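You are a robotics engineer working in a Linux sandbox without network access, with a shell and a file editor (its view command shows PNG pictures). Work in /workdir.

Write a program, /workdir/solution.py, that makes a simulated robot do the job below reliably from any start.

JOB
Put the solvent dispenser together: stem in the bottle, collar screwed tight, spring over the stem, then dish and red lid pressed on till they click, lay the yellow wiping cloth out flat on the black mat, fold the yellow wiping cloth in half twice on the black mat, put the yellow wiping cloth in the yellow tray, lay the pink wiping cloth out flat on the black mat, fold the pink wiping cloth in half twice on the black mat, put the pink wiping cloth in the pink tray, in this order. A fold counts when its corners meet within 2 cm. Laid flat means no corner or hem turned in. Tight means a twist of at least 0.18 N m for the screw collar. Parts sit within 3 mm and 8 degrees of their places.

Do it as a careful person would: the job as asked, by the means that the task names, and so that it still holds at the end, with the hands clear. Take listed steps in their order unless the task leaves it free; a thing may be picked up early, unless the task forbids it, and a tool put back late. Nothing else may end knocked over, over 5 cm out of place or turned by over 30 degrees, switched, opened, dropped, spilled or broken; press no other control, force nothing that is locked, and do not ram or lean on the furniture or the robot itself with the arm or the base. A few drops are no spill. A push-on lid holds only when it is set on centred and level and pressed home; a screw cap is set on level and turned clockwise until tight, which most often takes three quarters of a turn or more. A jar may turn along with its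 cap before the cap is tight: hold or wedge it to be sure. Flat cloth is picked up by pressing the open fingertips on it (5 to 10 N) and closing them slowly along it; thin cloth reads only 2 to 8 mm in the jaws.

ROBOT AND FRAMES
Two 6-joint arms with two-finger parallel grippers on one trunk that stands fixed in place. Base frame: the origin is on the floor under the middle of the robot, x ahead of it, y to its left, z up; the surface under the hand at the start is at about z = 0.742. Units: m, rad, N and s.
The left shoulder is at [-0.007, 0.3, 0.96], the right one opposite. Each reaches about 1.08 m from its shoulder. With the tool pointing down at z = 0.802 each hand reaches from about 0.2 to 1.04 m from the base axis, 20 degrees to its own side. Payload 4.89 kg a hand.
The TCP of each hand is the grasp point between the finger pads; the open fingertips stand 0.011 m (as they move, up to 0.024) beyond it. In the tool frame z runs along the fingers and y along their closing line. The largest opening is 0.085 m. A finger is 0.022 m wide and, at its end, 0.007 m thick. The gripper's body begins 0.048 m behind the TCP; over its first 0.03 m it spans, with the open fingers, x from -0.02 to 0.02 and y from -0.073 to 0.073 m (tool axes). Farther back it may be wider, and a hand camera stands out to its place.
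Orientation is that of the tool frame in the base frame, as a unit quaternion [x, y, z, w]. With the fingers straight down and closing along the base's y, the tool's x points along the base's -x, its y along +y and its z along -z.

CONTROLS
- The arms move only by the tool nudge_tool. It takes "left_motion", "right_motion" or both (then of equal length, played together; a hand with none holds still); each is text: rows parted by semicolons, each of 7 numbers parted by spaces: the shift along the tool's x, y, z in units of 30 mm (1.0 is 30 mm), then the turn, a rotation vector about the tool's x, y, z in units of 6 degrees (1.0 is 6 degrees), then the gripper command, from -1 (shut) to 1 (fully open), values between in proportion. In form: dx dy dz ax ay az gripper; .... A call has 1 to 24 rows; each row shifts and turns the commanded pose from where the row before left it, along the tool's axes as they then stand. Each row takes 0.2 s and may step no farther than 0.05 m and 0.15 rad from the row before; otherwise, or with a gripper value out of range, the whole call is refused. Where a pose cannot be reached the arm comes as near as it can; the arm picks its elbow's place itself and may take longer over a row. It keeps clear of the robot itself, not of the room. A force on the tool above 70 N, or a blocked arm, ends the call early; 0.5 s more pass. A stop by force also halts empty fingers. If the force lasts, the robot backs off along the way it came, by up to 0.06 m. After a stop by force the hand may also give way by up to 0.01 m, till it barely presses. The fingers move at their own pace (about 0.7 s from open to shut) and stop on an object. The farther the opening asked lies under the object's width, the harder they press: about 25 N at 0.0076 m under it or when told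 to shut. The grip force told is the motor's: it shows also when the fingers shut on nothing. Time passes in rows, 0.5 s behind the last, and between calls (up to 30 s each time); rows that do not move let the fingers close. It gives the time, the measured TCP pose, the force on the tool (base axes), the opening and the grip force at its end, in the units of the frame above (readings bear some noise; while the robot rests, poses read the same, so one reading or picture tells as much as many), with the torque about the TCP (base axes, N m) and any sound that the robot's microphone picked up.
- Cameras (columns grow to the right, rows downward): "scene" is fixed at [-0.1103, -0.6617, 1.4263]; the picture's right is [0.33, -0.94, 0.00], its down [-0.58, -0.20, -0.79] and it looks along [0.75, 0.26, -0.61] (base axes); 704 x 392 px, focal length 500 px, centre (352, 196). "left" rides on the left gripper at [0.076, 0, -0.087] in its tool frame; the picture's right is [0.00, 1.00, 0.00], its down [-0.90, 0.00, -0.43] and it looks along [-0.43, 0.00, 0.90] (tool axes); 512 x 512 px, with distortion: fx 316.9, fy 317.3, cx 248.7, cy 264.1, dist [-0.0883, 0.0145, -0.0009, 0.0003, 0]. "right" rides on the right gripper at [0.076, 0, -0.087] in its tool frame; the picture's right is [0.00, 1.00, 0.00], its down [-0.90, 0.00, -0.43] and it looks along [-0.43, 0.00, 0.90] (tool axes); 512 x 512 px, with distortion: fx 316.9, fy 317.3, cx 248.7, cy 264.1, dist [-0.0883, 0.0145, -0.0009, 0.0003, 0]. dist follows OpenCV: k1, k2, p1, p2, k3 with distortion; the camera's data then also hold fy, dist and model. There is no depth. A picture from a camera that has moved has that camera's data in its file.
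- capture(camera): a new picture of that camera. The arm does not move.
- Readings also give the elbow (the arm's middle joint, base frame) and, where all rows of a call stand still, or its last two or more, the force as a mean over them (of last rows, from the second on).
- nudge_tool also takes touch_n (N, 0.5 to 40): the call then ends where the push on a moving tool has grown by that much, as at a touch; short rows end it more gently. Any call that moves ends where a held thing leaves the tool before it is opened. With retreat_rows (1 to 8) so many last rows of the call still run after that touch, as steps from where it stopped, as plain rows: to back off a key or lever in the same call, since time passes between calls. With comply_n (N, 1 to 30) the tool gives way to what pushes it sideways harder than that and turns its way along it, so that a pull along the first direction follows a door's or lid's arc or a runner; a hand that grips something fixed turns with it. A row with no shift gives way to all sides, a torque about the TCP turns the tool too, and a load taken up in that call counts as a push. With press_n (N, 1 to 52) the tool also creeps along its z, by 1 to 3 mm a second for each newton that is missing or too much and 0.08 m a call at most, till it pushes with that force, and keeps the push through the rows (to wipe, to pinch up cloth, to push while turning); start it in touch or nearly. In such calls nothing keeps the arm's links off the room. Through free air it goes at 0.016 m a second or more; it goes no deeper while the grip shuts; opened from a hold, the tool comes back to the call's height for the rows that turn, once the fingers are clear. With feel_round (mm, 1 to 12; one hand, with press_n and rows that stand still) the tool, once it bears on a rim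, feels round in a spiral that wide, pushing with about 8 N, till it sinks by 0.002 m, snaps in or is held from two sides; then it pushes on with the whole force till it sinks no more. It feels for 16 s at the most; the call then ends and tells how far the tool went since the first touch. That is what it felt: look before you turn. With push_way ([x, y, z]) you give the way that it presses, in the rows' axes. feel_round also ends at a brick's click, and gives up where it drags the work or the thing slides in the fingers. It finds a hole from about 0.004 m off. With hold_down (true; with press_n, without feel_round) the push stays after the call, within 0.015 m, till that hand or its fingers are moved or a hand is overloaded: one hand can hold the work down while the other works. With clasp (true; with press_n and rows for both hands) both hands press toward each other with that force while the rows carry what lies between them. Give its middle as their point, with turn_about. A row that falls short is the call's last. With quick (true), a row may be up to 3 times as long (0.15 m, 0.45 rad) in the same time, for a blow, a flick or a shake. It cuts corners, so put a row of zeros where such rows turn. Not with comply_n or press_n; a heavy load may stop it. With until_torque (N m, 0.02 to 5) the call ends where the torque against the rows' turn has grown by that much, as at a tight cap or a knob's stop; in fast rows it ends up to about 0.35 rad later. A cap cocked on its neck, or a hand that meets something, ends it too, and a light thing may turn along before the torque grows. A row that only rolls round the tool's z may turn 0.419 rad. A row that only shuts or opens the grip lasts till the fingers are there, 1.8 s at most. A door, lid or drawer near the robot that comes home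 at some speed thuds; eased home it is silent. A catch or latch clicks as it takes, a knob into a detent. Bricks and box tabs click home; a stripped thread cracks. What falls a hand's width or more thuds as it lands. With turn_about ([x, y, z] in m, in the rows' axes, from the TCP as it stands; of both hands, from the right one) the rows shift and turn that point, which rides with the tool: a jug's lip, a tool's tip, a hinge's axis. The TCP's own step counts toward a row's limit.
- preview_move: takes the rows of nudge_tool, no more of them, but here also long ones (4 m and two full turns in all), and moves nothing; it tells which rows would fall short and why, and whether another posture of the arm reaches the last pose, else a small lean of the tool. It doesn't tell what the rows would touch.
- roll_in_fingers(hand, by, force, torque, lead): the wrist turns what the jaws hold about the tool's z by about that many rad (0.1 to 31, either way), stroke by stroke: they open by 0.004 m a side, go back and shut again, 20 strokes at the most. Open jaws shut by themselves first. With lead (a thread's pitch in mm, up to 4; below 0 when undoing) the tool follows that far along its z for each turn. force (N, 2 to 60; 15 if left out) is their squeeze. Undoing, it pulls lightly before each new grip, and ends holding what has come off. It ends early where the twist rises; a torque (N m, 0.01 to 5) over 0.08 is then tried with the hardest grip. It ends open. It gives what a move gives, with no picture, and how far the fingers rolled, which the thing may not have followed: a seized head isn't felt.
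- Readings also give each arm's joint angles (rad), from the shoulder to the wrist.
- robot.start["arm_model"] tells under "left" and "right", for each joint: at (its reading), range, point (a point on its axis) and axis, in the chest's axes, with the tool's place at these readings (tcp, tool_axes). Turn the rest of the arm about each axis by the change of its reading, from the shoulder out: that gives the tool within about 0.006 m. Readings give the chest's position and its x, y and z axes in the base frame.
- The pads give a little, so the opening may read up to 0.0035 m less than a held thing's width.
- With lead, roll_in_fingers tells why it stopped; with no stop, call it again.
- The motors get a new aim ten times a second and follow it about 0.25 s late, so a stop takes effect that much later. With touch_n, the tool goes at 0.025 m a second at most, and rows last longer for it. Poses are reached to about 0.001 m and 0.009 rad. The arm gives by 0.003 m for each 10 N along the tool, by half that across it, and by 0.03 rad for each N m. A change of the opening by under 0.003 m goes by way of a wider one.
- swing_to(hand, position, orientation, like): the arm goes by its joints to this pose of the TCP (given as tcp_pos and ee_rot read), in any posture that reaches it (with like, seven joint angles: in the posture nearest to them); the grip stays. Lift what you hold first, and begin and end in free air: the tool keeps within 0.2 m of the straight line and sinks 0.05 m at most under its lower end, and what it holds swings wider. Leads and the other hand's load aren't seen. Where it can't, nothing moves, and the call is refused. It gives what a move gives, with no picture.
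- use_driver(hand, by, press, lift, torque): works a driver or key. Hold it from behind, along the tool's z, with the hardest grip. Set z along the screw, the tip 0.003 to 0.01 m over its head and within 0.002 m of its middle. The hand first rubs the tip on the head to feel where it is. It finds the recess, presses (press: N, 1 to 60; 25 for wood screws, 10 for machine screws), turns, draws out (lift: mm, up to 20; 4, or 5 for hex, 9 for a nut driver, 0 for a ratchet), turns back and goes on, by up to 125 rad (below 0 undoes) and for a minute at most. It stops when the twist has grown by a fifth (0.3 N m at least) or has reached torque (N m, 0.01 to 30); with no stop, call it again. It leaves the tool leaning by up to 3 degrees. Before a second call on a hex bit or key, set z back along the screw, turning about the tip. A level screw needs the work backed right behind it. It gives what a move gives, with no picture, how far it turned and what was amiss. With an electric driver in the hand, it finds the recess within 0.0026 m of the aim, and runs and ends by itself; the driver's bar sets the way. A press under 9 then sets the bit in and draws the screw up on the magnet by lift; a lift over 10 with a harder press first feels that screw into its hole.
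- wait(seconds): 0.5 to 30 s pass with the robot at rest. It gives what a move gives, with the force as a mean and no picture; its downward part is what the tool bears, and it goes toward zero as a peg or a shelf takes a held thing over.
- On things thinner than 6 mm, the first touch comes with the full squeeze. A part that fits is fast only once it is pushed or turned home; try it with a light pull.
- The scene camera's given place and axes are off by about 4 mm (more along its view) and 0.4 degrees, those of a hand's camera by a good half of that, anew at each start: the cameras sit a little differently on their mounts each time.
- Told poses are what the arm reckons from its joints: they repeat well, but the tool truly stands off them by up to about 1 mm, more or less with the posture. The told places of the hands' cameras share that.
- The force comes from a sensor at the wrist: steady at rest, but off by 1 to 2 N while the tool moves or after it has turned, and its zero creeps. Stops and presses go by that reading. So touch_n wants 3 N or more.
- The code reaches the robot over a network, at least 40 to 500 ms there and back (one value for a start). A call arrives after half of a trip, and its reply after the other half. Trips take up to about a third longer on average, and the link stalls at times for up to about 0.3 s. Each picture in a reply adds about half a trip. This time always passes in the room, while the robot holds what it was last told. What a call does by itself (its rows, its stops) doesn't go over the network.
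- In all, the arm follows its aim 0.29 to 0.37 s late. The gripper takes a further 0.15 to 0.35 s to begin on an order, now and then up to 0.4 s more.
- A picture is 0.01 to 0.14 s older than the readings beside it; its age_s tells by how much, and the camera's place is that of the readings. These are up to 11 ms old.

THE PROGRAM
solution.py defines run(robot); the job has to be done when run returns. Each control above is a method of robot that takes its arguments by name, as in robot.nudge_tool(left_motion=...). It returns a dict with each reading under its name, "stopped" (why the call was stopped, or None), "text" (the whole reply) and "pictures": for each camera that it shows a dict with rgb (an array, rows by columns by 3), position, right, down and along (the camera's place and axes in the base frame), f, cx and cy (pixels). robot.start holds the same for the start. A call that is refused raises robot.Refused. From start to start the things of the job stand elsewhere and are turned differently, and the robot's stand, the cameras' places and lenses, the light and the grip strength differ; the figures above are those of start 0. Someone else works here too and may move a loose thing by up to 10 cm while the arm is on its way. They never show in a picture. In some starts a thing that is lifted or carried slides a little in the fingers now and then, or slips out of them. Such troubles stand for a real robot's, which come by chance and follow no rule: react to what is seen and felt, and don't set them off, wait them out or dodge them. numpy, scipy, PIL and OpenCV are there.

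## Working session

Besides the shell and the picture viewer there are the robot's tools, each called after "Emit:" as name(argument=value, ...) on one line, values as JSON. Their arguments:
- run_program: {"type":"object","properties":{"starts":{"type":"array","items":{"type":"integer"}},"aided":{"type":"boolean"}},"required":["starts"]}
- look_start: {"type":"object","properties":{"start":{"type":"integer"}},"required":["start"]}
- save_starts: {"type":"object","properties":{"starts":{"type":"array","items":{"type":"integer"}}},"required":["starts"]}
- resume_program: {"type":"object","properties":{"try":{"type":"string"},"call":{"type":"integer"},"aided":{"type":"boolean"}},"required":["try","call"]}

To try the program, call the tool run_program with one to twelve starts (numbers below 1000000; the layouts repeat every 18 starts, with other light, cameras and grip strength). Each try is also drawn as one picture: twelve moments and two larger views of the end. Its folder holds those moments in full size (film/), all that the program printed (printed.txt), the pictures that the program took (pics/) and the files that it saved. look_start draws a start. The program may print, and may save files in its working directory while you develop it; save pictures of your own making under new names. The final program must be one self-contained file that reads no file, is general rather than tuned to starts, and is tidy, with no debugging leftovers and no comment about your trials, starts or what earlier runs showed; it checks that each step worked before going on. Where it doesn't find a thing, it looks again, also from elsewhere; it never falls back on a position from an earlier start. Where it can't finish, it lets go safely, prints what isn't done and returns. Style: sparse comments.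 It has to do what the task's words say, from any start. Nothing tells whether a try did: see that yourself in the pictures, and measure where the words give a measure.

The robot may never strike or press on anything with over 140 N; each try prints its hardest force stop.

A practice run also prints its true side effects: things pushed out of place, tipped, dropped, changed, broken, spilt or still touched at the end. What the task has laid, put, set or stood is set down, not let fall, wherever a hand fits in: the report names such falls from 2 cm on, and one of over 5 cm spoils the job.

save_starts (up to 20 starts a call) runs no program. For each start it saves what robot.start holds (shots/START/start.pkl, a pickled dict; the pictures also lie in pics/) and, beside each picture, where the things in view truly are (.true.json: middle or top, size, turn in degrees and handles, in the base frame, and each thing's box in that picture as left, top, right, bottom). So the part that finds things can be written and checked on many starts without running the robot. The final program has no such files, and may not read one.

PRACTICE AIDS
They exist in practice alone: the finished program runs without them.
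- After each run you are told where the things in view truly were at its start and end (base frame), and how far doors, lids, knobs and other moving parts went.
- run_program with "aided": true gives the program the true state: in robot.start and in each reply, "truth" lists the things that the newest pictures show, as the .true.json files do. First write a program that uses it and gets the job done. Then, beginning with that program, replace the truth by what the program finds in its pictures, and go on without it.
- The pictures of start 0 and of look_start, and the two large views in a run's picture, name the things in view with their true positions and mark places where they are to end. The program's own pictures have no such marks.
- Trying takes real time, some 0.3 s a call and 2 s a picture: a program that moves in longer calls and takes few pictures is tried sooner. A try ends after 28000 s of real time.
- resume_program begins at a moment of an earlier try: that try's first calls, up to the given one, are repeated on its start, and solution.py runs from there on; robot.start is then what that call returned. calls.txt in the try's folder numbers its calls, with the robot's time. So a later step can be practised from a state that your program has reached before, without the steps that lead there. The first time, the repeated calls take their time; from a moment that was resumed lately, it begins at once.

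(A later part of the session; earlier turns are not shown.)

```bash
cd /workdir; cat src/base.py; cat src/rig.py
```

```text
import math

import cv2
import numpy as np
from scipy import ndimage
from scipy.optimize import least_squares
from scipy.spatial.transform import Rotation

TABLE_Z = 0.740
MAT_Z = 0.742
MAT_SIDE = 0.35
UP = np.array([0.0, 0.0, 1.0])
GAP_MAX = 0.085
GIVE = 0.0003
HANDS = ("left", "right")
FINGER_OUTLINE = ((0, 450), (140, 450), (95, 345), (95, 295), (145, 295), (265, 385), (265, 515), (0, 515))


class Trouble(Exception):
    """A step did not work."""


def vec(*v):
    return np.array(v, float)


def unit(v):
    v = np.asarray(v, float)
    return v / (np.linalg.norm(v) + 1e-12)


def norm(v):
    return float(np.linalg.norm(v))


def at(p, z):
    return vec(p[0], p[1], z)


def heading(a):
    return vec(math.cos(a), math.sin(a), 0.0)


def bearing(v):
    return math.atan2(v[1], v[0])


def wrap(a):
    return (a + math.pi) % (2 * math.pi) - math.pi


def turn(rv):
    return Rotation.from_rotvec(rv).as_matrix()


def rotvec(R):
    return Rotation.from_matrix(R).as_rotvec()


def down(yaw=0.0, pitch=0.0, roll=0.0):
    """Tool orientation: fingers down, the camera looking along yaw; pitch lifts the fingers that way."""
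    return turn(UP * yaw) @ turn(vec(0, -pitch, 0)) @ turn(vec(roll, 0, 0)) @ np.diag([-1.0, 1.0, -1.0])


def angles(R):
    """The yaw, pitch and roll from which down() makes R."""
    M = R @ np.diag([-1.0, 1.0, -1.0])
    return vec(math.atan2(M[1, 0], M[0, 0]), math.asin(np.clip(M[2, 0], -1, 1)), math.atan2(M[2, 1], M[2, 2]))


def tip_length(opening):
    """How far the fingertips stand beyond the TCP."""
    return float(np.interp(opening, (0, 0.02, 0.04, 0.06, 0.085), (0.0237, 0.0237, 0.022, 0.0185, 0.0105)))


def lean(R, toward, angle):
    """R, tipped so that the fingers point by angle toward a level direction."""
    return turn(np.cross(-UP, unit(at(toward, 0))) * angle) @ R


def hand_points(opening):
    """Points on the fingers, the gripper's body and the camera, in the tool frame."""
    tip = tip_length(opening)
    out = []
    for back in np.arange(0, 0.075, 0.008):
        outer = np.interp(back, (0.015, 0.06), (opening / 2 + 0.008, 0.05 + 0.27 * opening))
        out += [(x, side * y, tip - back) for x in (-0.013, 0, 0.013) for side in (-1, 1) for y in (opening / 2, outer)]
    out += [(x, y, -0.048) for x in (-0.02, 0.02) for y in np.linspace(-0.065, 0.065, 9)]
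    for a in np.arange(12) * math.pi / 6:
        out += [(0.042 * math.cos(a), 0.042 * math.sin(a), -0.075)]
        out += [(0.076 + r * math.cos(a), r * math.sin(a), -0.075) for r in (0.012, 0.028)]
    return np.array(out)


class Kinematics:
    """Forward and inverse kinematics of one arm."""

    def __init__(self, model, chest):
        keep = [i for i, a in enumerate(model["axis"]) if norm(a) > 0.5]
        self.keep = keep
        self.home = np.array(model["at"])[keep]
        self.range = np.array(model["range"])[keep]
        self.point = np.array(model["point"])[keep] + chest
        self.axis = np.array([unit(model["axis"][i]) for i in keep])
        self.tcp = np.array(model["tcp"]) + chest
        self.tool = Rotation.from_matrix(np.array(model["tool_axes"]).T).as_matrix()
        self.spin = -np.sign(self.axis[-1] @ self.tool[:, 2])

    def forward(self, q):
        R, t = np.eye(3), np.zeros(3)
        points, axes = [], []
        for p, a, d in zip(self.point, self.axis, q - self.home):
            points.append(R @ p + t)
            axes.append(R @ a)
            J = cv2.Rodrigues(a * d)[0]
            t = t + R @ (p - J @ p)
            R = R @ J
        return R @ self.tcp + t, R @ self.tool, np.array(points), np.array(axes)

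    def inverse(self, p, R, q):
        """The joint angles for a pose, followed from q; None if they are out of reach or range."""
        q = np.array(q, float)
        for _ in range(60):
            pc, Rc, points, axes = self.forward(q)
            e = np.r_[p - pc, 0.3 * cv2.Rodrigues(R @ Rc.T)[0].ravel()]
            if norm(e) < 3e-4:
                inside = (q > self.range[:, 0] + 0.04) & (q < self.range[:, 1] - 0.04)
                return q if inside.all() else None
            J = np.vstack([np.cross(axes, pc - points).T, 0.3 * axes.T])
            dq = np.linalg.solve(J.T @ J + 1e-4 * np.eye(6), J.T @ e)
            q += dq * min(1.0, 0.35 / np.abs(dq).max())
            q[2] = max(q[2], 0.02)
        return None


class View:
    """One picture with its camera."""

    def __init__(self, data):
        # The gripper's body, at the foot of the picture, is a neutral grey.
        body = data["rgb"][492:510, 190:320].mean((0, 1)) + 0.5
        self.rgb = np.clip(data["rgb"] * (body[1] / body), 0, 255).astype(np.uint8)
        self.K = np.array([[data["f"], 0, data["cx"]], [0, data.get("fy", data["f"]), data["cy"]], [0, 0, 1.0]])
        self.dist = np.array(data.get("dist", np.zeros(5)), float)
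        self.pos = np.array(data["position"], float)
        self.R = Rotation.from_matrix(np.array([data["right"], data["down"], data["along"]]).T).as_matrix()
        self.shades = Shades(self.rgb)
        self.free = np.ones(self.rgb.shape[:2], np.float32)
        for side in (1, -1):
            cv2.fillPoly(self.free, [np.array([(252 + side * u, v) for u, v in FINGER_OUTLINE])], 0)

    def project(self, P):
        P = np.asarray(P, float)
        c = (P - self.pos) @ self.R
        z = np.maximum(c[..., 2], 1e-3)
        x, y = np.clip(c[..., 0] / z, -2, 2), np.clip(c[..., 1] / z, -2, 2)
        k1, k2, p1, p2, k3 = self.dist
        r2 = x * x + y * y
        s = 1 + r2 * (k1 + r2 * (k2 + r2 * k3))
        u = x * s + 2 * p1 * x * y + p2 * (r2 + 2 * x * x)
        v = y * s + p1 * (r2 + 2 * y * y) + 2 * p2 * x * y
        return np.stack([self.K[0, 0] * u + self.K[0, 2], self.K[1, 1] * v + self.K[1, 2]], -1)

    def rays(self, uv):
        uv = np.asarray(uv, float)
        n = cv2.undistortPointsIter(uv.reshape(-1, 1, 2), self.K, self.dist, None, None, (3, 15, 1e-8)).reshape(-1, 2)
        return (np.c_[n, np.ones(len(n))] @ self.R.T).reshape(uv.shape[:-1] + (3,))

    def on_level(self, uv, z):
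        r = self.rays(uv)
        return self.pos + r * ((z - self.pos[2]) / np.minimum(r[..., 2:], -1e-6))

    def sample(self, image, P, how=cv2.INTER_LINEAR):
        uv = self.project(P).astype(np.float32)
        return cv2.remap(image, uv[..., 0], uv[..., 1], how)


class Rig:
    """Moves the arms along paths given in the base frame and takes the pictures."""

    def __init__(self, robot):
        self.robot = robot
        self.now = robot.start
        chest = np.array(robot.start["chest position"])
        self.kin = {h: Kinematics(robot.start["arm_model"][h], chest) for h in HANDS}
        self.opening = {h: self.gap(h) for h in HANDS}
        self.bias = {h: np.zeros(3) for h in HANDS}
        self.pushing = {h: 0 for h in HANDS}
        self.snaps = self.bumps = 0
        self.wall = math.inf
        self.seed = {h: self.joints(h) for h in HANDS}
        for h in HANDS:
            middle = self.kin[h].inverse(vec(0.62, 0.25 if h == "left" else -0.35, 0.95), down(), self.seed[h])
            self.seed[h] = self.seed[h] if middle is None else middle

    def pose(self, hand):
        return np.array(self.now[hand + "_tcp_pos"]), Rotation.from_quat(self.now[hand + "_ee_rot"]).as_matrix()

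    def gap(self, hand):
        return self.now[hand + "_finger_gap"]

    def force(self, hand):
        return np.array(self.now[hand + "_ft_force"])

    def joints(self, hand):
        return np.array(self.now[hand + "_joint angles"])[self.kin[hand].keep]

    def twist(self, hand):
        return self.now[hand + "_torque"][2]

    def call(self, name, **args):
        try:
            self.now = getattr(self.robot, name)(**args)
        except self.robot.Refused as why:
            raise Trouble("a move was refused: %s" % why)
        self.snaps += "snap" in self.now["text"]
        self.bumps += "passed its limit" in (self.now["stopped"] or "")
        if self.bumps > 2:
            self.bumps = 0
            raise Trouble("the arm keeps running into something")
        return self.now

    def look(self, hand):
        self.shot = self.robot.capture(camera=hand)
        view = View(self.shot["pictures"][hand])
        view.pos -= self.pose(hand)[1] @ self.bias[hand]
        return view

    def reaches(self, hand, p, R, opening=GAP_MAX):
        foremost = max((hand_points(opening) @ R[0]).max(), 0.058 - 0.12 * R[0, 2], 0.058 - 0.36 * R[0, 2])
        if p[0] + foremost > self.wall - 0.004:
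            return False
        kin = self.kin[hand]
        yaw, pitch, roll = angles(R)
        q = kin.inverse(p, R, self.seed[hand] + vec(0, 0, 0, 0, 0, kin.spin * yaw))
        return q is not None and q[2] > 0.25

    def leaning(self, hand, p, R, opening=GAP_MAX):
        """The pose, leant outward as far as the arm needs to reach it and to stay off the wall."""
        for angle in np.radians(np.arange(0, 60, 3)):
            leant = lean(R, p - self.kin[hand].point[0], angle)
            if self.reaches(hand, p, leant, opening):
                return p, leant
        raise Trouble("a place is out of reach")

    def rows(self, hand, poses):
        p, R = self.pose(hand)
        out = []
        for p1, R1, opening in poses:
            grip = np.clip(2 * opening / GAP_MAX - 1, -1, 1)
            row = np.r_[R.T @ (p1 - p) / 0.03, rotvec(R.T @ R1) / math.radians(6), grip]
            out.append(" ".join("%.4f" % v for v in row))
            p, R = p1, R1
        return out

    def play(self, paths, step=0.045, swing=0.135, spin=0.4, **options):
        """paths: for each hand, equally many waypoints (position, orientation[, opening]), played together."""
        poses = {h: [] for h in paths}
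        last = {h: (self.pose(h)[0], angles(self.pose(h)[1])) for h in paths}
        for marks in zip(*paths.values()):
            goals = {h: (m[0], angles(m[1])) for h, m in zip(paths, marks)}
            count = 1
            for h, (p, e) in goals.items():
                d = np.abs(e - last[h][1])
                way = norm(p - last[h][0])
                most = spin if way + d[1] + d[2] + abs(e[1]) + abs(e[2]) < 1e-6 else swing
                count = max(count, math.ceil(way / step), math.ceil(math.hypot(d[0] + d[2], d[1]) / most))
            for h, m in zip(paths, marks):
                (p0, e0), (p1, e1) = last[h], goals[h]
                if len(m) > 2:
                    self.opening[h] = m[2]
                poses[h] += [(p0 + t * (p1 - p0), down(*(e0 + t * (e1 - e0))), self.opening[h])
                             for t in np.arange(1, count + 1) / count]
            last = goals
        total = len(next(iter(poses.values())))
        size = math.ceil(total / math.ceil(total / 24))
        rows = {h: self.rows(h, poses[h]) for h in paths}
        for i in range(0, total, size):
            self.call("nudge_tool", **{h + "_motion": ";".join(rows[h][i:i + size]) for h in paths}, **options)
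            if self.now["stopped"]:
                break
        return self.now["stopped"]

    def move(self, hand, *marks, **options):
        return self.play({hand: marks}, **options)

    def grip(self, hand, opening):
        self.opening[hand] = opening
        self.call("nudge_tool", **{hand + "_motion": "0 0 0 0 0 0 %.4f" % np.clip(2 * opening / GAP_MAX - 1, -1, 1)})
        return self.gap(hand)

    def press(self, hand, force, rows=3, **options):
        p, R = self.pose(hand)
        self.pushing[hand] = force
        return self.move(hand, *[(p, R)] * rows, press_n=force, push_way=[float(v) for v in R.T @ -UP], **options)

    def roll(self, hand, angle, force):
        """Turns the tool clockwise round its own axis while it presses."""
        count = math.ceil(angle / 0.25)
        row = "0 0 0 0 0 %.4f -1" % (angle / count / math.radians(6))
        self.call("nudge_tool", **{hand + "_motion": ";".join([row] * count)}, press_n=force)

    def ease(self, hand):
        """Takes the push of the last press off."""
        p, R = self.pose(hand)
        if self.pushing[hand]:
            self.move(hand, (p + UP * GIVE * self.pushing[hand], R))
        self.pushing[hand] = 0
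```

```bash
cd /workdir; cat src/see.py
```

```text
def ramp(x, lo, hi):
    return np.clip((x - lo) / (hi - lo), 0, 1)


class Shades:
    """How much each pixel of a picture looks like each material, from 0 to 1."""

    def __init__(self, rgb):
        f = cv2.GaussianBlur(rgb.astype(np.float32), (0, 0), 0.7)
        r, g, b = f[..., 0] + 4, f[..., 1] + 4, f[..., 2] + 4
        light = (r + g + b) / 3
        green = (g - np.maximum(r, b)) / light
        upper = np.s_[:290]
        table = (green[upper] > 0.09) & (light[upper] > 70)
        level = np.percentile(light[upper][table], 70) if table.mean() > 0.03 else 2.6 * np.median(light[upper])
        self.light = light / level
        spread = (f.max(-1) - f.min(-1)) / (f.max(-1) + 15)
        plain = ramp(spread, 0.3, 0.2) * ramp((g - (r + b) / 2) / light, 0.15, 0.07)
        self.table = ramp(green, 0.04, 0.1)
        self.metal = plain * ramp(self.light, 0.45, 0.65)
        self.black = plain * ramp(self.light, 0.6, 0.48)
        self.white = plain * ramp(self.light, 0.8, 1.0)
        self.grey = plain * ramp(self.light, 0.9, 0.75) * ramp(self.light, 0.25, 0.35)
        self.deep = -np.log(self.light).astype(np.float32)
        self.warm = (r - g) / level
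        self.red = ramp((r - np.maximum(g, b)) / r, 0.42, 0.6) * ramp(self.light, 0.2, 0.35)
        self.bronze = ramp((g - b) / r, 0.1, 0.3) * ramp(g / r, 0.84, 0.74) * ramp(g / r, 0.35, 0.45)
        self.yellow = ramp((np.minimum(r, g) - b) / r, 0.15, 0.45) * ramp(g / r, 1.15, 1.03)
        self.pink = ramp((r - g) / r, 0.08, 0.22) * ramp((b - g) / r, 0.0, 0.06)


class Plan:
    """A square of a level plane as a map: x runs up, y to the left."""

    def __init__(self, view, centre, half, z, cell):
        n = int(2 * half / cell) + 1
        self.view, self.cell, self.z = view, cell, z
        self.corner = vec(centre[0] + half, centre[1] + half)
        self.P = self.world(np.stack(np.meshgrid(np.arange(n), np.arange(n)), -1))
        self.uv = view.project(self.P).astype(np.float32)
        self.seen = self.of(view.free) > 0.99

    def of(self, image):
        return cv2.remap(image, self.uv[..., 0], self.uv[..., 1], cv2.INTER_LINEAR)

    def world(self, ji):
        ji = np.asarray(ji, float)
        x, y = self.corner[0] - ji[..., 1] * self.cell, self.corner[1] - ji[..., 0] * self.cell
        return np.stack([x, y, np.full(x.shape, self.z)], -1)

    def pixel(self, p):
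        p = np.asarray(p, float)
        return np.stack([self.corner[1] - p[..., 1], self.corner[0] - p[..., 0]], -1) / self.cell

    def ring(self, image, inner, outer):
        """The mean of a map over a ring round each of its points."""
        n = int(outer / self.cell) + 1
        d = np.hypot(*np.ogrid[-n:n + 1, -n:n + 1]) * self.cell
        k = np.clip((outer - d) / self.cell + 0.5, 0, 1)
        if inner:
            k *= np.clip((d - inner) / self.cell + 0.5, 0, 1)
        return cv2.filter2D(image.astype(np.float32), -1, k / k.sum(), borderType=cv2.BORDER_CONSTANT)

    def behind(self, towers):
        """Where upright cylinders (centre, radius, top) hide the plane."""
        mask = np.zeros(self.seen.shape, np.uint8)
        eye = self.view.pos
        for centre, radius, top in towers:
            for z in np.linspace(TABLE_Z, top, 14):
                k = (eye[2] - self.z) / (eye[2] - z)
                j, i = self.pixel(eye + k * (at(centre, z) - eye))
                cv2.circle(mask, (round(j), round(i)), round(k * radius / self.cell), 1, -1)
        return mask > 0

    def best(self, score):
        i, j = np.unravel_index(np.argmax(score), score.shape)
        return self.P[i, j].copy(), float(score[i, j])


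def edge_fit(view, centre, edges, span=0.004):
    """Shifts a centre till circles round it lie on edges: (image, radius, top z, height of the wall, cap)."""
    a = np.arange(60) * math.pi / 30
    out = np.stack([np.cos(a), np.sin(a), 0 * a], -1)
    far = out @ (centre - view.pos) > 0
    for reach in (span, span / 6):
        g = np.linspace(-reach, reach, 17)
        tries = at(centre, 0) + np.stack(np.meshgrid(g, g, [0]), -1).reshape(-1, 1, 3)
        score = 0
        for image, radius, top, wall, cap in edges:
            P = tries + np.where(far, top, top - wall)[:, None] * UP
            step = view.sample(image, P + out * (radius - 0.001)) - view.sample(image, P + out * (radius + 0.001))
            score = score + np.clip(step / cap, -1, 1).mean(1)
        weight = np.exp((score - score.max()) / 0.01)
        centre = at(weight @ tries[:, 0] / weight.sum(), centre[2])
    return centre, float(score.max())


PARTS = {"collar": (0.0195, 0.018), "spring": (0.009, 0.017), "dish": (0.021, 0.019), "lid": (0.0235, 0.016)}
NECK_Z = 0.832
POST_Z = 0.825
STEM_SHAPE = ((-0.057, -0.028, 0.006), (-0.028, -0.026, 0.015), (-0.026, -0.005, 0.0105), (-0.005, 0.005, 0.007),
              (0.005, 0.057, 0.003))
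STEM_SLOPE = math.radians(8)


def find_mat(view):
    plan = Plan(view, view.pos + vec(0.2, 0, 0), 0.45, MAT_Z, 0.002)
    s = view.shades
    dark = ((plan.of(s.light + s.table + s.yellow + s.pink) < 0.62) & plan.seen).astype(np.uint8)
    dark = cv2.morphologyEx(dark, cv2.MORPH_OPEN, np.ones((5, 5)))
    for c in sorted(cv2.findContours(dark, cv2.RETR_LIST, cv2.CHAIN_APPROX_NONE)[0], key=cv2.contourArea)[::-1][:5]:
        filled = cv2.drawContours(np.zeros_like(dark), [c], 0, 1, -1)
        filled = cv2.morphologyEx(filled, cv2.MORPH_OPEN, np.ones((41, 41)))
        if filled.any():
            middle, size, _ = cv2.minAreaRect(cv2.findNonZero(filled))
            if all(abs(side * plan.cell - MAT_SIDE) < 0.03 for side in size):
                return plan.world(middle)
    return None


def find_wall(view, mat):
    """Where the table ends behind the mat, if the picture shows it."""
    plan = Plan(view, mat + vec(0.4, 0, 0), 0.2, TABLE_Z, 0.002)
    seen = plan.seen.sum(1)
    table = (plan.of(view.shades.table) * plan.seen).sum(1) > 0.4 * np.maximum(seen, 40)
    last = np.argmax(table)
    return plan.P[last, 0, 0] if last > 5 and seen[last - 5] > 40 else None


def find_bottle(view, near, half):
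    plan = Plan(view, near, half, NECK_Z - 0.004, 0.001)
    s = view.shades
    white = plan.of(s.white) * plan.seen
    deep = plan.of(np.clip(s.deep, -0.3, 0.9))
    score = plan.ring(white, 0.0115, 0.02) * np.clip(plan.ring(deep, 0, 0.007) - plan.ring(deep, 0.0115, 0.015), 0, 0.6) / 0.6
    return plan.best(score)


def find_white(view, near, half):
    """Roughly where the bottle stands, whatever is on it."""
    plan = Plan(view, near, half + 0.04, 0.8, 0.002)
    white = plan.of(view.shades.metal) * plan.seen
    filled = np.maximum(white, 0.7 * plan.of(1 - view.shades.table) * plan.seen)
    return plan.best(plan.ring(white, 0.02, 0.028) + plan.ring(filled, 0, 0.02) - 1.5 * plan.ring(white, 0.04, 0.05))


def top_edges(view, fitted):
    """The circles by which the bottle is measured when these parts are on it."""
    s = view.shades
    if "lid" in fitted:
        return [(s.warm, 0.0235, 0.879, 0.016, 0.5)]
    if "dish" in fitted:
        return [(1 - s.table, 0.021, 0.8755, 0, 0.8), (s.metal, 0.021, 0.8755, 0, 1.4)]
    if "collar" in fitted:
        return [(-s.light, 0.0195, 0.838, 0.018, 0.35)]
    if "stem" in fitted:
        return [(1 - s.table, 0.028, 0.813, 0.07, 0.8)]
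    return [(-s.light, 0.011, NECK_Z, 0, 0.3)]


def find_post(view, near, half):
    plan = Plan(view, near, half, POST_Z, 0.001)
    s = view.shades
    deep = plan.of(np.clip(s.deep, 0, 2))
    hole = np.clip(plan.ring(deep, 0, 0.009) - plan.ring(deep, 0.012, 0.0145), 0, 0.6) / 0.6
    free = np.clip(2 * plan.ring(plan.of(s.table), 0.017, 0.021), 0, 1)
    return plan.best(plan.ring(plan.of(s.grey) * plan.seen, 0.0115, 0.0145) * hole * free)


def find_part(view, name, near, half, towers, floor=MAT_Z - 0.001):
    """The likeliest place of a round part, and how well it fits."""
    radius, height = PARTS[name]
    s = view.shades
    plan = Plan(view, near, half + 0.03, floor + height * (0.55 if name in ("spring", "lid") else 0.95), 0.001)
    seen = plan.seen & ~plan.behind(towers)
    image = plan.of({"collar": s.black, "spring": s.bronze, "dish": s.metal, "lid": s.red}[name])
    inside = plan.ring(image * seen, 0.008 if name == "collar" else radius * 0.5 * (name == "spring"), radius - 0.001)
    outside = plan.ring(image * plan.seen, radius + 0.005, radius + 0.010)
    score = inside - outside
    if name == "collar":
        deep = plan.of(np.clip(s.deep, 0.7, 3))
        hole = plan.ring(deep, 0, 0.005) - plan.ring(deep, 0.008, 0.016)
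        score = ramp(inside, 0.6, 0.95) * np.maximum(np.tanh((hole - 0.1) / 0.4), ramp(score, 0.5, 0.9))
    if name == "spring":
        score = 1.4 * inside - 2 * outside - 2 * plan.ring(plan.of(s.yellow), 0.015, 0.022)
    if name == "dish":
        score = inside * (1 - 1.5 * outside)
    return plan.best(score * (np.abs(plan.P - near)[..., :2].max(-1) <= half))


def refine_part(view, name, centre, floor):
    radius, height = PARTS[name]
    s, top = view.shades, floor + height
    edges = {"collar": [(s.deep, 0.0065, top, 0, 0.7), (1 - s.table, radius, top, height, 1)],
             "spring": [(s.warm, radius, top, height, 0.3)],
             "dish": [(s.metal, radius, top, 0, 1)],
             "lid": [(s.warm, radius, top, height, 0.6)]}[name]
    return edge_fit(view, centre, edges, 0.006)


def stem_marks():
    """Points (along, across) inside the stem's outline and beside it, with their weights."""
    inside, outside = [], []
    for a, b, r in STEM_SHAPE:
        for s in np.arange(a + 0.001, b, 0.002):
            inside += [(s, k * (r - 0.0015)) for k in (-1, 0, 1)]
            outside += [(s, k * (r + 0.003)) for k in (-1, 1)]
    outside += [(e, k * 0.002) for e in (-0.060, -0.061, -0.062, 0.060, 0.061, 0.062) for k in (-1, 1)]
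    return np.array(inside + outside), np.r_[[1 / len(inside)] * len(inside), [-1.2 / len(outside)] * len(outside)]


def find_stem(view, near, half, towers):
    """The middle of the lying stem, the bearing of its tip, and how well it fits."""
    plan = Plan(view, near, half + 0.06, 0.752, 0.002)
    shade = view.shades.metal * (0.6 + 0.4 * view.shades.white)
    image = plan.of(cv2.GaussianBlur(shade, (0, 0), 0.7)) * (plan.seen & ~plan.behind(towers))
    marks, weights = stem_marks()
    found = []
    for a in np.radians(np.arange(0, 360, 5)):
        offset = marks[:, :1] * heading(a) + marks[:, 1:] * heading(a + math.pi / 2)
        k = np.zeros((71, 71), np.float32)
        np.add.at(k, tuple(np.round(35 - offset[:, :2] / plan.cell).astype(int).T), weights)
        score = cv2.filter2D(image, -1, k, borderType=cv2.BORDER_CONSTANT)
        found.append(plan.best(score * (np.abs(plan.P - near)[..., :2].max(-1) <= half)) + (a,))
    centre, _, a = max(found, key=lambda f: f[1])
    for reach, sweep in ((0.004, 0.07), (0.0012, 0.02)):
        g = np.linspace(-reach, reach, 9)
        tries = at(centre, 0.752) + np.stack(np.meshgrid(g, g, [0]), -1).reshape(-1, 1, 3)
        found = []
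        for b in a + np.linspace(-sweep, sweep, 7):
            axis = heading(b) * math.cos(STEM_SLOPE) - UP * math.sin(STEM_SLOPE)
            score = view.sample(shade, tries + marks[:, :1] * axis + marks[:, 1:] * heading(b + math.pi / 2)) @ weights
            found.append((tries[np.argmax(score), 0], b, float(score.max())))
        centre, a, best = max(found, key=lambda f: f[2])
    return centre, wrap(a), best
```

```bash
cd /workdir; cat src/csee.py src/cloth.py
```

```text
CLOTH_SIDE = 0.278
RIM_Z = 0.77


class Outline:
    """The outline of a cloth that lies on the table, counter-clockwise in steps of a millimetre."""

    def __init__(self, plan, contour):
        self.plan = plan
        self.mask = cv2.drawContours(np.zeros(plan.seen.shape, np.uint8), [contour], 0, 1, -1)
        self.area = cv2.contourArea(contour) * plan.cell ** 2
        self.whole = not (cv2.dilate(self.mask, np.ones((5, 5))) & ~plan.seen).any()
        pts = plan.world(ndimage.gaussian_filter1d(contour[:, 0].astype(float), 1.5, axis=0, mode="wrap"))
        s = np.r_[0, np.cumsum(np.linalg.norm(np.diff(pts, axis=0), axis=1))]
        pts = np.stack([np.interp(np.arange(0, s[-1], 0.001), s, pts[:, k]) for k in range(3)], -1)
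        self.points = pts if np.cross(pts, np.roll(pts, -1, 0))[:, 2].sum() > 0 else pts[::-1]
        self.middle = plan.P[self.mask > 0].mean(0)
        self.depth = cv2.distanceTransform(self.mask, cv2.DIST_L2, 5) * plan.cell

    def bend(self, arm):
        a, b = self.points - np.roll(self.points, arm, 0), np.roll(self.points, -arm, 0) - self.points
        return np.arctan2(np.cross(a, b)[:, 2], (a * b).sum(1))

    def inset(self, p):
        """How far inside the outline a point lies."""
        j, i = np.clip(np.round(self.plan.pixel(p)).astype(int), 0, len(self.depth) - 1)
        return float(self.depth[i, j])

    def box(self):
        """The four corners of the smallest rectangle round the outline: near left, near right, far right, far left."""
        pts = np.array([at(p, MAT_Z) for p in cv2.boxPoints(cv2.minAreaRect(self.points[:, :2].astype(np.float32)))])
        return pts[np.argsort([(bearing(p - pts.mean(0)) - math.pi / 2) % (2 * math.pi) for p in pts])]

    def corners(self):
        """(index, point, way into the cloth, angle) for each corner of the outline."""
        wide = self.bend(35)
        both = wide + self.bend(10)
        out = []
        for i in np.flatnonzero((both == ndimage.maximum_filter1d(both, 31, mode="wrap")) & (wide > 0.7)):
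            p = self.points[i]
            a, b = (unit(self.points[(i + k) % len(self.points)] - p) for k in (-45, 45))
            out.append((i, p, unit(a + b), math.acos(np.clip(a @ b, -1, 1))))
        return out

    def hems(self):
        """(misfit, left corner, right corner) for the stretches on the near side that may be a whole hem."""
        out = []
        for i, p, _, a in self.corners():
            for j, q, _, b in self.corners():
                if 0.2 < norm(p - q) < 0.31 and 1.05 < bearing(p - q) < 2.65:
                    between = np.roll(self.points, -i, 0)[:(j - i) % len(self.points)]
                    bow = np.abs(np.cross(between - p, unit(q - p))[:, 2]).max()
                    skew = abs(a - math.pi / 2) + abs(b - math.pi / 2)
                    out.append((abs(norm(p - q) - CLOTH_SIDE) / 0.02 + bow / 0.02 + skew / 0.4, p, q))
        return sorted(out, key=lambda hem: hem[0])


def find_cloth(view, colour, near, half, least_y):
    plan = Plan(view, near, half, MAT_Z + 0.003, 0.001)
    mask = ((plan.of(getattr(view.shades, colour)) > 0.5) & plan.seen & (plan.P[..., 1] > least_y)).astype(np.uint8)
    mask = cv2.morphologyEx(mask, cv2.MORPH_OPEN, np.ones((3, 3)))
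    contours = cv2.findContours(mask, cv2.RETR_EXTERNAL, cv2.CHAIN_APPROX_NONE)[0]
    contour = max(contours, key=cv2.contourArea, default=None)
    return Outline(plan, contour) if contour is not None and cv2.contourArea(contour) > 4000 else None


def find_tray(view, colour, near):
    """The middle of the tray and the bearing of its sides."""
    plan = Plan(view, near, 0.34, RIM_Z, 0.002)
    mask = ((plan.of(getattr(view.shades, colour)) > 0.5) & plan.seen).astype(np.uint8)
    mask = cv2.morphologyEx(mask, cv2.MORPH_OPEN, np.ones((3, 3)))
    for c in cv2.findContours(mask, cv2.RETR_EXTERNAL, cv2.CHAIN_APPROX_NONE)[0]:
        rect = cv2.minAreaRect(c)
        if all(0.175 < side * plan.cell < 0.225 for side in rect[1]):
            box = plan.world(cv2.boxPoints(rect))
            return box.mean(0), wrap(4 * bearing(box[1] - box[0])) / 4
    return None


def hanging_mask(view, colour, anchor):
    """The pixels of a cloth that hangs at anchor, and about where its lowest point is."""
    mask = cv2.morphologyEx((getattr(view.shades, colour) > 0.35).astype(np.uint8), cv2.MORPH_OPEN, np.ones((2, 2)))
    count, labels, stats, _ = cv2.connectedComponentsWithStats(mask)
    facing = unit(at(anchor - view.pos, 0))
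    for label in 1 + np.argsort(-stats[1:, 4])[:4]:
        if stats[label, 4] > 300:
            rays = view.rays(np.argwhere(labels == label)[:, ::-1])
            P = view.pos + rays * (((anchor - view.pos) @ facing) / np.maximum(rays @ facing, 1e-3))[:, None]
            if P[:, 2].max() > view.pos[2] + 0.01 and norm((np.median(P, 0) - anchor)[:2]) < 0.12:
                return labels == label, P[P[:, 2] < P[:, 2].min() + 0.003].mean(0)
    return None, None


class Hull:
    """The room that a hanging cloth can fill, from its outlines at several turns round an upright axis."""

    def __init__(self, axis, sights, low):
        g = np.arange(-0.12, 0.12, 0.003)
        self.heights = low + np.arange(-0.03, 0.11, 0.003)
        self.grid = np.stack(np.meshgrid(g, g, [0.0]), -1).reshape(-1, 3)
        self.outside = 0
        for view, mask, yaw in sights:
            away = 1 + cv2.distanceTransform((~mask).astype(np.uint8), cv2.DIST_L2, 3)
            P = at(axis, 0) + self.grid @ turn(UP * yaw).T + self.heights[:, None, None] * UP
            pixels = view.sample(away, P)
            metres = np.where(pixels < 0.9, 1, (pixels - 1) * np.linalg.norm(P - view.pos, axis=-1) / view.K[0, 0])
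            self.outside = np.maximum(self.outside, metres)
        filled = self.outside.min(1) < 0.004
        self.low = self.heights[np.argmax(filled)] + 0.002 if filled.any() else None

    def ends(self, z):
        """The two ends of the level cut at z, from the axis and at yaw 0."""
        outside = self.outside[np.argmin(np.abs(self.heights - z))]
        pts = self.grid[outside < outside.min() + 0.003]
        middle = pts.mean(0)
        way = np.linalg.svd(pts - middle, full_matrices=False)[2][0]
        along = (pts - middle) @ way
        return pts[along < along.min() + 0.004].mean(0), pts[along > along.max() - 0.004].mean(0)


TIP = tip_length(0)
SIDE_PITCH = math.radians(68)
SIDE_YAW = {"left": -1.35, "right": 1.2}
HOOK = vec(0.5, -0.04, 0)
HANG_Z = 0.915
AHEAD = vec(1, 0, 0)
LEFT = vec(0, 1, 0)


class Cloth:
    """Lays one cloth out, folds it and puts it in its tray."""

    def __init__(self, rig, mat, colour):
        self.rig, self.mat, self.colour = rig, mat, colour

    def tip(self, hand):
        p, R = self.rig.pose(hand)
        return p + R[:, 2] * TIP

    def reach(self, hand, tip, R, square=False):
        """The pose that puts the shut fingertips at tip, leant outward as far as needed; square keeps both level."""
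        out = tip - self.rig.kin[hand].point[0]
        for angle in np.radians(np.arange(0, 60, 3)):
            leant = lean(R, R[:, 0] * (R[:, 0] @ out) if square else out, angle)
            if self.rig.reaches(hand, tip - leant[:, 2] * TIP, leant):
                return tip - leant[:, 2] * TIP, leant
        raise Trouble("a place is out of reach")

    def look_down(self, centre, z=1.06):
        rig = self.rig
        rig.play({"left": [(vec(0.45, 0.15, 1.0), down(-1.1, 0.3), GAP_MAX)],
                  "right": [rig.leaning("right", at(centre + vec(0.01, 0, 0), z), down(0, -0.2)) + (GAP_MAX,)]})
        return find_cloth(rig.look("right"), self.colour, centre, 0.3, self.mat[1] - 0.19)

    def set_on(self, spots, opening):
        """Sets each hand's fingertips down at its (spot, orientation, ...)."""
        rig = self.rig
        low = {}
        for hand, (spot, R, *_) in spots.items():
            p, R = self.reach(hand, at(spot, MAT_Z), R, opening > 0)
            low[hand] = p + UP * (0.001 + 0.011 * abs(R[2, 0])) + R[:, 2] * (TIP - tip_length(opening)), R
        rig.play({h: [(p + UP * 0.09, R, opening), (p + UP * 0.018, R)] for h, (p, R) in low.items()})
        rig.play({h: [pose] for h, pose in low.items()}, step=0.01, touch_n=8)

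    def close(self, drifts, opening, force, steps=5):
        rig = self.rig
        poses = {h: rig.pose(h) for h in drifts}
        rig.play({h: [(p + drifts[h] * k, R, opening * (1 - k)) for k in np.r_[0, np.linspace(0, 1, steps + 1)]] for h, (p, R) in poses.items()}, press_n=force)
        log("closed", opening, force, steps, [(rig.gap(h), rig.force(h)[2]) for h in drifts], rig.now["time_s"])

    def pinch(self, spots, opening=0.05, force=7, steps=5):
        """Pinches the cloth up at each hand's (spot, orientation, drift while closing); true if all hold it."""
        rig = self.rig
        self.set_on(spots, opening)
        self.close({h: s[2] for h, s in spots.items()}, opening, force, steps)
        rig.play({h: [(rig.pose(h)[0] + UP * 0.012, rig.pose(h)[1])] for h in spots})
        log("pinched", [rig.gap(h) for h in spots])
        return all(rig.gap(hand) > 0.001 for hand in spots)

    def pinch_layers(self, spot, R, least, tries, drift=np.zeros(3)):
        rig = self.rig
        self.set_on({"right": (spot, R)}, tries[0][0])
        for k, (opening, force, steps) in enumerate(tries):
            self.close({"right": drift}, opening, force, steps)
            if rig.gap("right") > least:
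                return True
            p, R = rig.pose("right")
            rig.move("right", *[(p - drift * t, R, tries[(k + 1) % len(tries)][0] * t) for t in (0.25, 0.5, 0.75, 1, 1)], press_n=4)
        rig.move("right", (p + UP * 0.1, R))
        return False

    def wipe(self, spots):
        """Draws the cloth along under each hand's shut fingertips: (spot, orientation, shift)."""
        rig = self.rig
        self.set_on(spots, 0)
        poses = {h: rig.pose(h) for h in spots}
        rig.play({h: [(p, R), (p, R), (p + spots[h][2], R)] for h, (p, R) in poses.items()}, step=0.008, press_n=4)
        for h in spots: tell(rig, "wiped", h)
        rig.play({h: [(rig.pose(h)[0] + UP * up, R) for up in (0.02, 0.16)] for h, (p, R) in poses.items()})

    def station(self, hand, away=0.21, z=0.96):
        return at(HOOK - heading(SIDE_YAW[hand]) * away, z), down(SIDE_YAW[hand], SIDE_PITCH), GAP_MAX

    def scan(self, taker, holder):
        """Turns the hanging cloth before the taker's camera."""
        rig = self.rig
        z = rig.pose(holder)[0][2]
        for _ in range(4):
            rig.play({holder: [(at(HOOK, z), down(-1.2))], taker: [self.station(taker)]})
            view = rig.look(taker)
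            mask, low = hanging_mask(view, self.colour, HOOK)
            if mask is not None and (abs(low[2] - HANG_Z) < 0.02 or z in (1.06, 1.31)):
                break
            z = float(np.clip(z - 0.1 if mask is None else z + HANG_Z - low[2], 1.06, 1.31))
        else:
            raise Trouble("the hanging cloth is not seen")
        sights = [(view, mask, -1.2)]
        keep(rig, "scan")
        for yaw in (-0.4, 0.4, 1.2):
            rig.move(holder, *[(at(HOOK, z), down(yaw))] * 2, swing=0.14)
            view = rig.look(taker)
            keep(rig, "scan")
            sights.append((view, hanging_mask(view, self.colour, HOOK)[0], yaw))
        hull = Hull(HOOK, [s for s in sights if s[1] is not None], low[2])
        if hull.low is None:
            raise Trouble("the hanging cloth is not seen")
        log("scan", taker, "len", self.tip(holder)[2] - hull.low, "grip", [round(norm(np.array(k) - self.tip(holder)), 3) for k in ctruth(rig, self.colour)["own_corners"]])
        return hull

    def take(self, taker, holder, hull, up):
        """Grips the hanging cloth at its hem, that far over its lowest corner."""
        rig = self.rig
        way = heading(SIDE_YAW[taker])
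        ends = hull.ends(hull.low + max(up, 0.025))
        lowest = np.mean(hull.ends(hull.low), 0)

        def yaw_for(near, far):
            return wrap(bearing(way) - bearing(far - near))

        def cost(pair):
            awkward = abs(yaw_for(*pair) - 0.25 * SIDE_YAW[holder])
            return awkward + 99 * (awkward > 2.4) + 100 * norm(pair[0] - lowest) * (up < 0.03)

        near, far = min((ends, ends[::-1]), key=cost)
        yaw = yaw_for(near, far)
        aim = (near if up > 0.03 else lowest) + unit(far - near) * (0.024 if up > 0.03 else 0.017)
        R = down(SIDE_YAW[taker], SIDE_PITCH)
        goal = at(HOOK + turn(UP * yaw) @ aim, hull.low + up) - R[:, 2] * TIP
        lowest = at(HOOK + turn(UP * yaw) @ lowest, hull.low)
        rig.play({holder: [(rig.pose(holder)[0], down(yaw))] * 4, taker: [(goal - way * 0.1, R, 0.06 if up > 0.03 else 0.045)] * 4})
        view = rig.look(taker)
        seen = hanging_mask(view, self.colour, lowest)[1]
        if seen is not None and norm(seen - lowest) < 0.06:
            goal = goal + (seen - lowest) * (1 if up < 0.03 else UP)
        log("take", taker, "w", norm(far - near), "yaw", yaw, "fix", None if seen is None else seen - lowest)
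        flip(rig, self.colour, view, "pre", view.project(goal + R[:, 2] * TIP))
        rig.move(taker, (goal - way * 0.08, R), (goal, R), step=0.03)
        gap = rig.grip(taker, 0); log("took", gap, rig.now["time_s"])
        if gap < 0.0008:
            rig.move(taker, (goal - way * 0.12, R, GAP_MAX))
        return gap >= 0.0008

    def both(self, *marks, **options):
        """marks: (left tip, left orientation, right tip, right orientation)."""
        return self.rig.play({"left": [self.reach("left", m[0], m[1]) for m in marks],
                              "right": [self.reach("right", m[2], m[3]) for m in marks]}, **options)

    def level(self, middle, Rl, Rr, slack=0.015):
        """Brings both hands, which hold the cloth, side by side."""
        left, right = self.tip("left"), self.tip("right")
        span = norm(left - right) - slack
        marks = []
        for t in (0.3, 0.65, 1):
            centre = (left + right) / 2 * (1 - t) + middle * t
            side = unit(unit(left - right) * (1 - t) + LEFT * t) * span / 2
            a, b = (down(*(angles(self.rig.pose(h)[1]) * (1 - t) + angles(R) * t)) for h, R in zip(HANDS, (Rl, Rr)))
            marks.append((centre + side, a, centre - side, b))
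        self.both(*marks)

    def hand_over(self, taker, holder):
        rig = self.rig
        self.level(at(HOOK, 1.15), down(-1.1, 0.6), down(1.1, 0.6))
        rig.grip(holder, GAP_MAX)
        p, R = rig.pose(holder)
        rig.move(holder, (p - R[:, 2] * 0.06, R))
        rig.play({holder: [self.station(holder, 0.25, 1.0)], taker: [(at(HOOK, 1.27), down(-1.2))]})

    def stretch(self, most):
        """Draws the hands apart till the cloth is taut; returns their distance."""
        rig = self.rig
        way = self.tip("left") - self.tip("right")
        shift = unit(way) * max(most - norm(way), 0.002) / 2
        (pl, Rl), (pr, Rr) = rig.pose("left"), rig.pose("right")
        taut = rig.play({"left": [(pl + shift, Rl)], "right": [(pr - shift, Rr)]}, step=0.003, touch_n=3)
        log("stretch", norm(way), norm(self.tip("left") - self.tip("right")), bool(taut), rig.force("left"), rig.force("right"))
        return norm(self.tip("left") - self.tip("right")) - 0.006 * bool(taut)

    def spread(self, ends, way, depth, floor=MAT_Z, height=0.006, drag=0.025, last=None):
        """Lays down what hangs that deep from the hands, drawing them along way to their (tip, orientation) in ends."""
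        run = depth + drag
        paths = {}
        for h, (tip, R) in ends.items():
            path = [(-way * back, up) for back, up in ((run, depth + 0.035), (run - 0.02, depth), (run * 0.5, depth * 0.45))]
            path += last[h] if last else [(-way * 0.035, 0.03), (0, height)]
            paths[h] = [self.reach(h, at(tip + shift, floor + up), R) for shift, up in path]
        self.rig.play(paths, step=0.035)

    def let_go(self, shifts, opening=0.04, **options):
        rig = self.rig
        poses = {h: rig.pose(h) + (shift,) for h, shift in shifts.items()}
        rig.play({h: [(p + shift * k, R, opening * min(k, 1)) for k in (0.2, 0.4, 0.6, 0.8, 1, 1.15)] for h, (p, R, shift) in poses.items()}, **options)
        rig.play({h: [(rig.pose(h)[0] + UP * up, R) for up in (0.03, 0.15)] for h, (p, R, _) in poses.items()})

    def pick_up(self, outline, choice):
        rig = self.rig
        corners = sorted(outline.corners(), key=lambda k: k[3])
        _, p, into, _ = corners[choice % len(corners)]
        spot = p + into * 0.04
        yaw = wrap(2 * bearing(into)) / 2
        draw(rig, self.colour, outline, "heap", [spot])
        if not self.pinch({"right": (spot, down(yaw), np.zeros(3))}):
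            return False
        above = at((spot + self.mat + vec(-0.1, 0.15, 0)) / 2, 1.17)
        rig.move("right", self.reach("right", at(spot, 0.92), down(yaw)), self.reach("right", above, down(yaw / 2 - 0.6)), (at(HOOK, 1.2), down(-1.2)))
        return True

    def untangle(self):
        """Passes the hanging cloth from corner to corner, then lays it down doubled, with one hem lying free."""
        rig = self.rig
        holder, taker = "right", "left"
        for turns in range(8):
            hull = self.scan(taker, holder)
            if holder == "left" and (self.tip(holder)[2] - hull.low > 0.255 or turns > 2):
                if self.take(taker, holder, hull, 0.07):
                    break
            elif self.take(taker, holder, hull, 0.014):
                self.hand_over(taker, holder)
                holder, taker = taker, holder
        else:
            raise Trouble("no corner")
        Rl, Rr = down(-1.1, 0.55), down(1.1, 0.55)
        self.level(at(self.mat + vec(-0.1, 0.1, 0), 1.08), Rl, Rr, -0.01)
        side = LEFT * self.stretch(0.35) / 2
        scene(rig, self.colour, "hang")
        end = self.mat + vec(0.08, 0.05, 0)
        self.spread({"left": (end + side, Rl), "right": (end - side, Rr)}, AHEAD, 0.22, height=0.012)
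        self.let_go({"left": LEFT * 0.02, "right": -LEFT * 0.02}, 0.05)

    def relay(self, left, right, kind, flipped=False):
        """Takes the near corners, lets the cloth hang from them and lays it on the mat."""
        rig = self.rig
        along = unit(at(right - left, 0))
        into = np.cross(UP, along)
        w = 0.032
        spots = {}
        for hand, corner, k in (("left", left, 1), ("right", right, -1)):
            for close, aside, yaw in ((along * k, into, bearing(into)), (into, along * k, bearing(along * k)))[kind:]:
                spots[hand] = (corner + close * (0.006 + w / 2) + aside * 0.014, down(yaw), close * w / 2)
                try:
                    self.reach(hand, *spots[hand][:2], True)
                    break
                except Trouble:
                    log("other grip")
        if not self.pinch(spots, w):
            self.let_go({h: -s[2] for h, s in spots.items()}, w)
            return False
        Z = turn(UP * -bearing(into))
        R = {h: Z @ s[1] for h, s in spots.items()}
        out = {h: -unit(Z @ s[2]) for h, s in spots.items()}
        inset = (spots["right"][0] + spots["right"][2] - right) @ into
        self.level(at(self.mat + vec(0.0, 0.03, 0), 1.04), R["left"], R["right"], 0.0)
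        side = LEFT * self.stretch(norm(self.tip("left") - self.tip("right")) + 0.05) / 2
        end = self.mat + AHEAD * (inset - CLOTH_SIDE / 2 - 0.018)
        last = {h: [(AHEAD * (0.002 if kind else 0.02), 0.025), (-out[h] * (0.014 if kind else 0.006), 0.004)] for h in HANDS}
        self.spread({"left": (end + side, R["left"]), "right": (end - side, R["right"])}, -AHEAD, CLOTH_SIDE - inset - 0.005, last=last)
        self.let_go({h: out[h] * (0.034 if kind else 0.024) for h in HANDS}, w, press_n=3)
        return True

    def unroll(self, outline):
        nl, nr, fr, fl = outline.box()
        across, ahead = unit(fl - fr), unit(fl - nl)
        self.wipe({"left": (fl - across * 0.03 - ahead * 0.022, down(-1.2), AHEAD * 0.055), "right": (fr + across * 0.03 - ahead * 0.022, down(1.2), AHEAD * 0.055)})

    def fold_across(self, outline):
        nl, nr, fr, fl = outline.box()
        left, right = (far + unit(near - far) * CLOTH_SIDE / 2 for near, far in ((nl, fl), (nr, fr)))
        across = unit(left - right)
        still = np.zeros(3)
        if not self.pinch({"left": (left - across * 0.025, down(bearing(-across)), still), "right": (right + across * 0.025, down(bearing(across)), still)}, 0.045):
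            raise Trouble("no crease")
        side = LEFT * norm(self.tip("left") - self.tip("right")) / 2
        Rl, Rr = down(-math.pi / 2), down(math.pi / 2)
        self.level(at((left + right) / 2, MAT_Z + 0.15), Rl, Rr, -0.003)
        scene(self.rig, self.colour, "hang")
        end = self.mat + vec(-0.06, 0.0, 0)
        self.spread({"left": (end + side, Rl), "right": (end - side, Rr)}, -AHEAD, 0.115, height=0.008)
        self.let_go({h: -AHEAD * 0.026 for h in HANDS}, 0.03)

    def fold_along(self, outline, tries):
        nl, nr, fr, fl = outline.box()
        centre = (nl + nr + fr + fl) / 4
        across = unit(nl + fl - nr - fr)
        if not self.pinch_layers(centre, down(bearing(across) - math.pi / 2), 0.0055, tries):
            raise Trouble("no crease")
        self.rig.move("right", (at(centre, MAT_Z + 0.17), down()))
        scene(self.rig, self.colour, "hang")
        self.spread({"right": (at(centre, 0) - LEFT * 0.06, down())}, -LEFT, 0.115, height=0.01)
        self.let_go({"right": -LEFT * 0.026}, 0.035)

    def stow(self, outline, tray, kind, tries):
        rig = self.rig
        middle, skew = tray
        nl, nr, fr, fl = outline.box()
        into = unit(nl + fl - nr - fr)
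        yaw = bearing(into) - math.pi / 2
        if kind == 0:
            inset = 0.02
            held = self.pinch_layers((nr + fr) / 2 + into * 0.014, down(yaw, 0, 0.13), 0.006, [(0.044, 8, 5), (0.044, 14, 5)], into * 0.022)
        else:
            inset = 0.07
            held = self.pinch_layers((nr + fr) / 2 + into * inset, down(yaw), 0.012, tries)
        if not held:
            raise Trouble("no packet")
        R = down(skew)
        way = heading(skew - math.pi / 2)
        depth = 0.139 - inset
        end = middle + way * (0.052 if kind == 0 else 0)
        rig.move("right", (rig.pose("right")[0] + UP * 0.165, down(yaw)))
        scene(rig, self.colour, "hang"); log("gap", rig.gap("right"))
        if kind == 1:
            rig.move("right", (at(middle, 0.92), R), (at(middle, 0.744 + 0.014 + TIP), R), step=0.035)
        else:
            rig.move("right", (at(end - way * depth, 0.93), R))
            self.spread({"right": (end, R)}, way, depth - 0.005, 0.744, 0.014, 0.005)
        self.let_go({"right": np.zeros(3)}, 0.05 if kind else 0.028)
```

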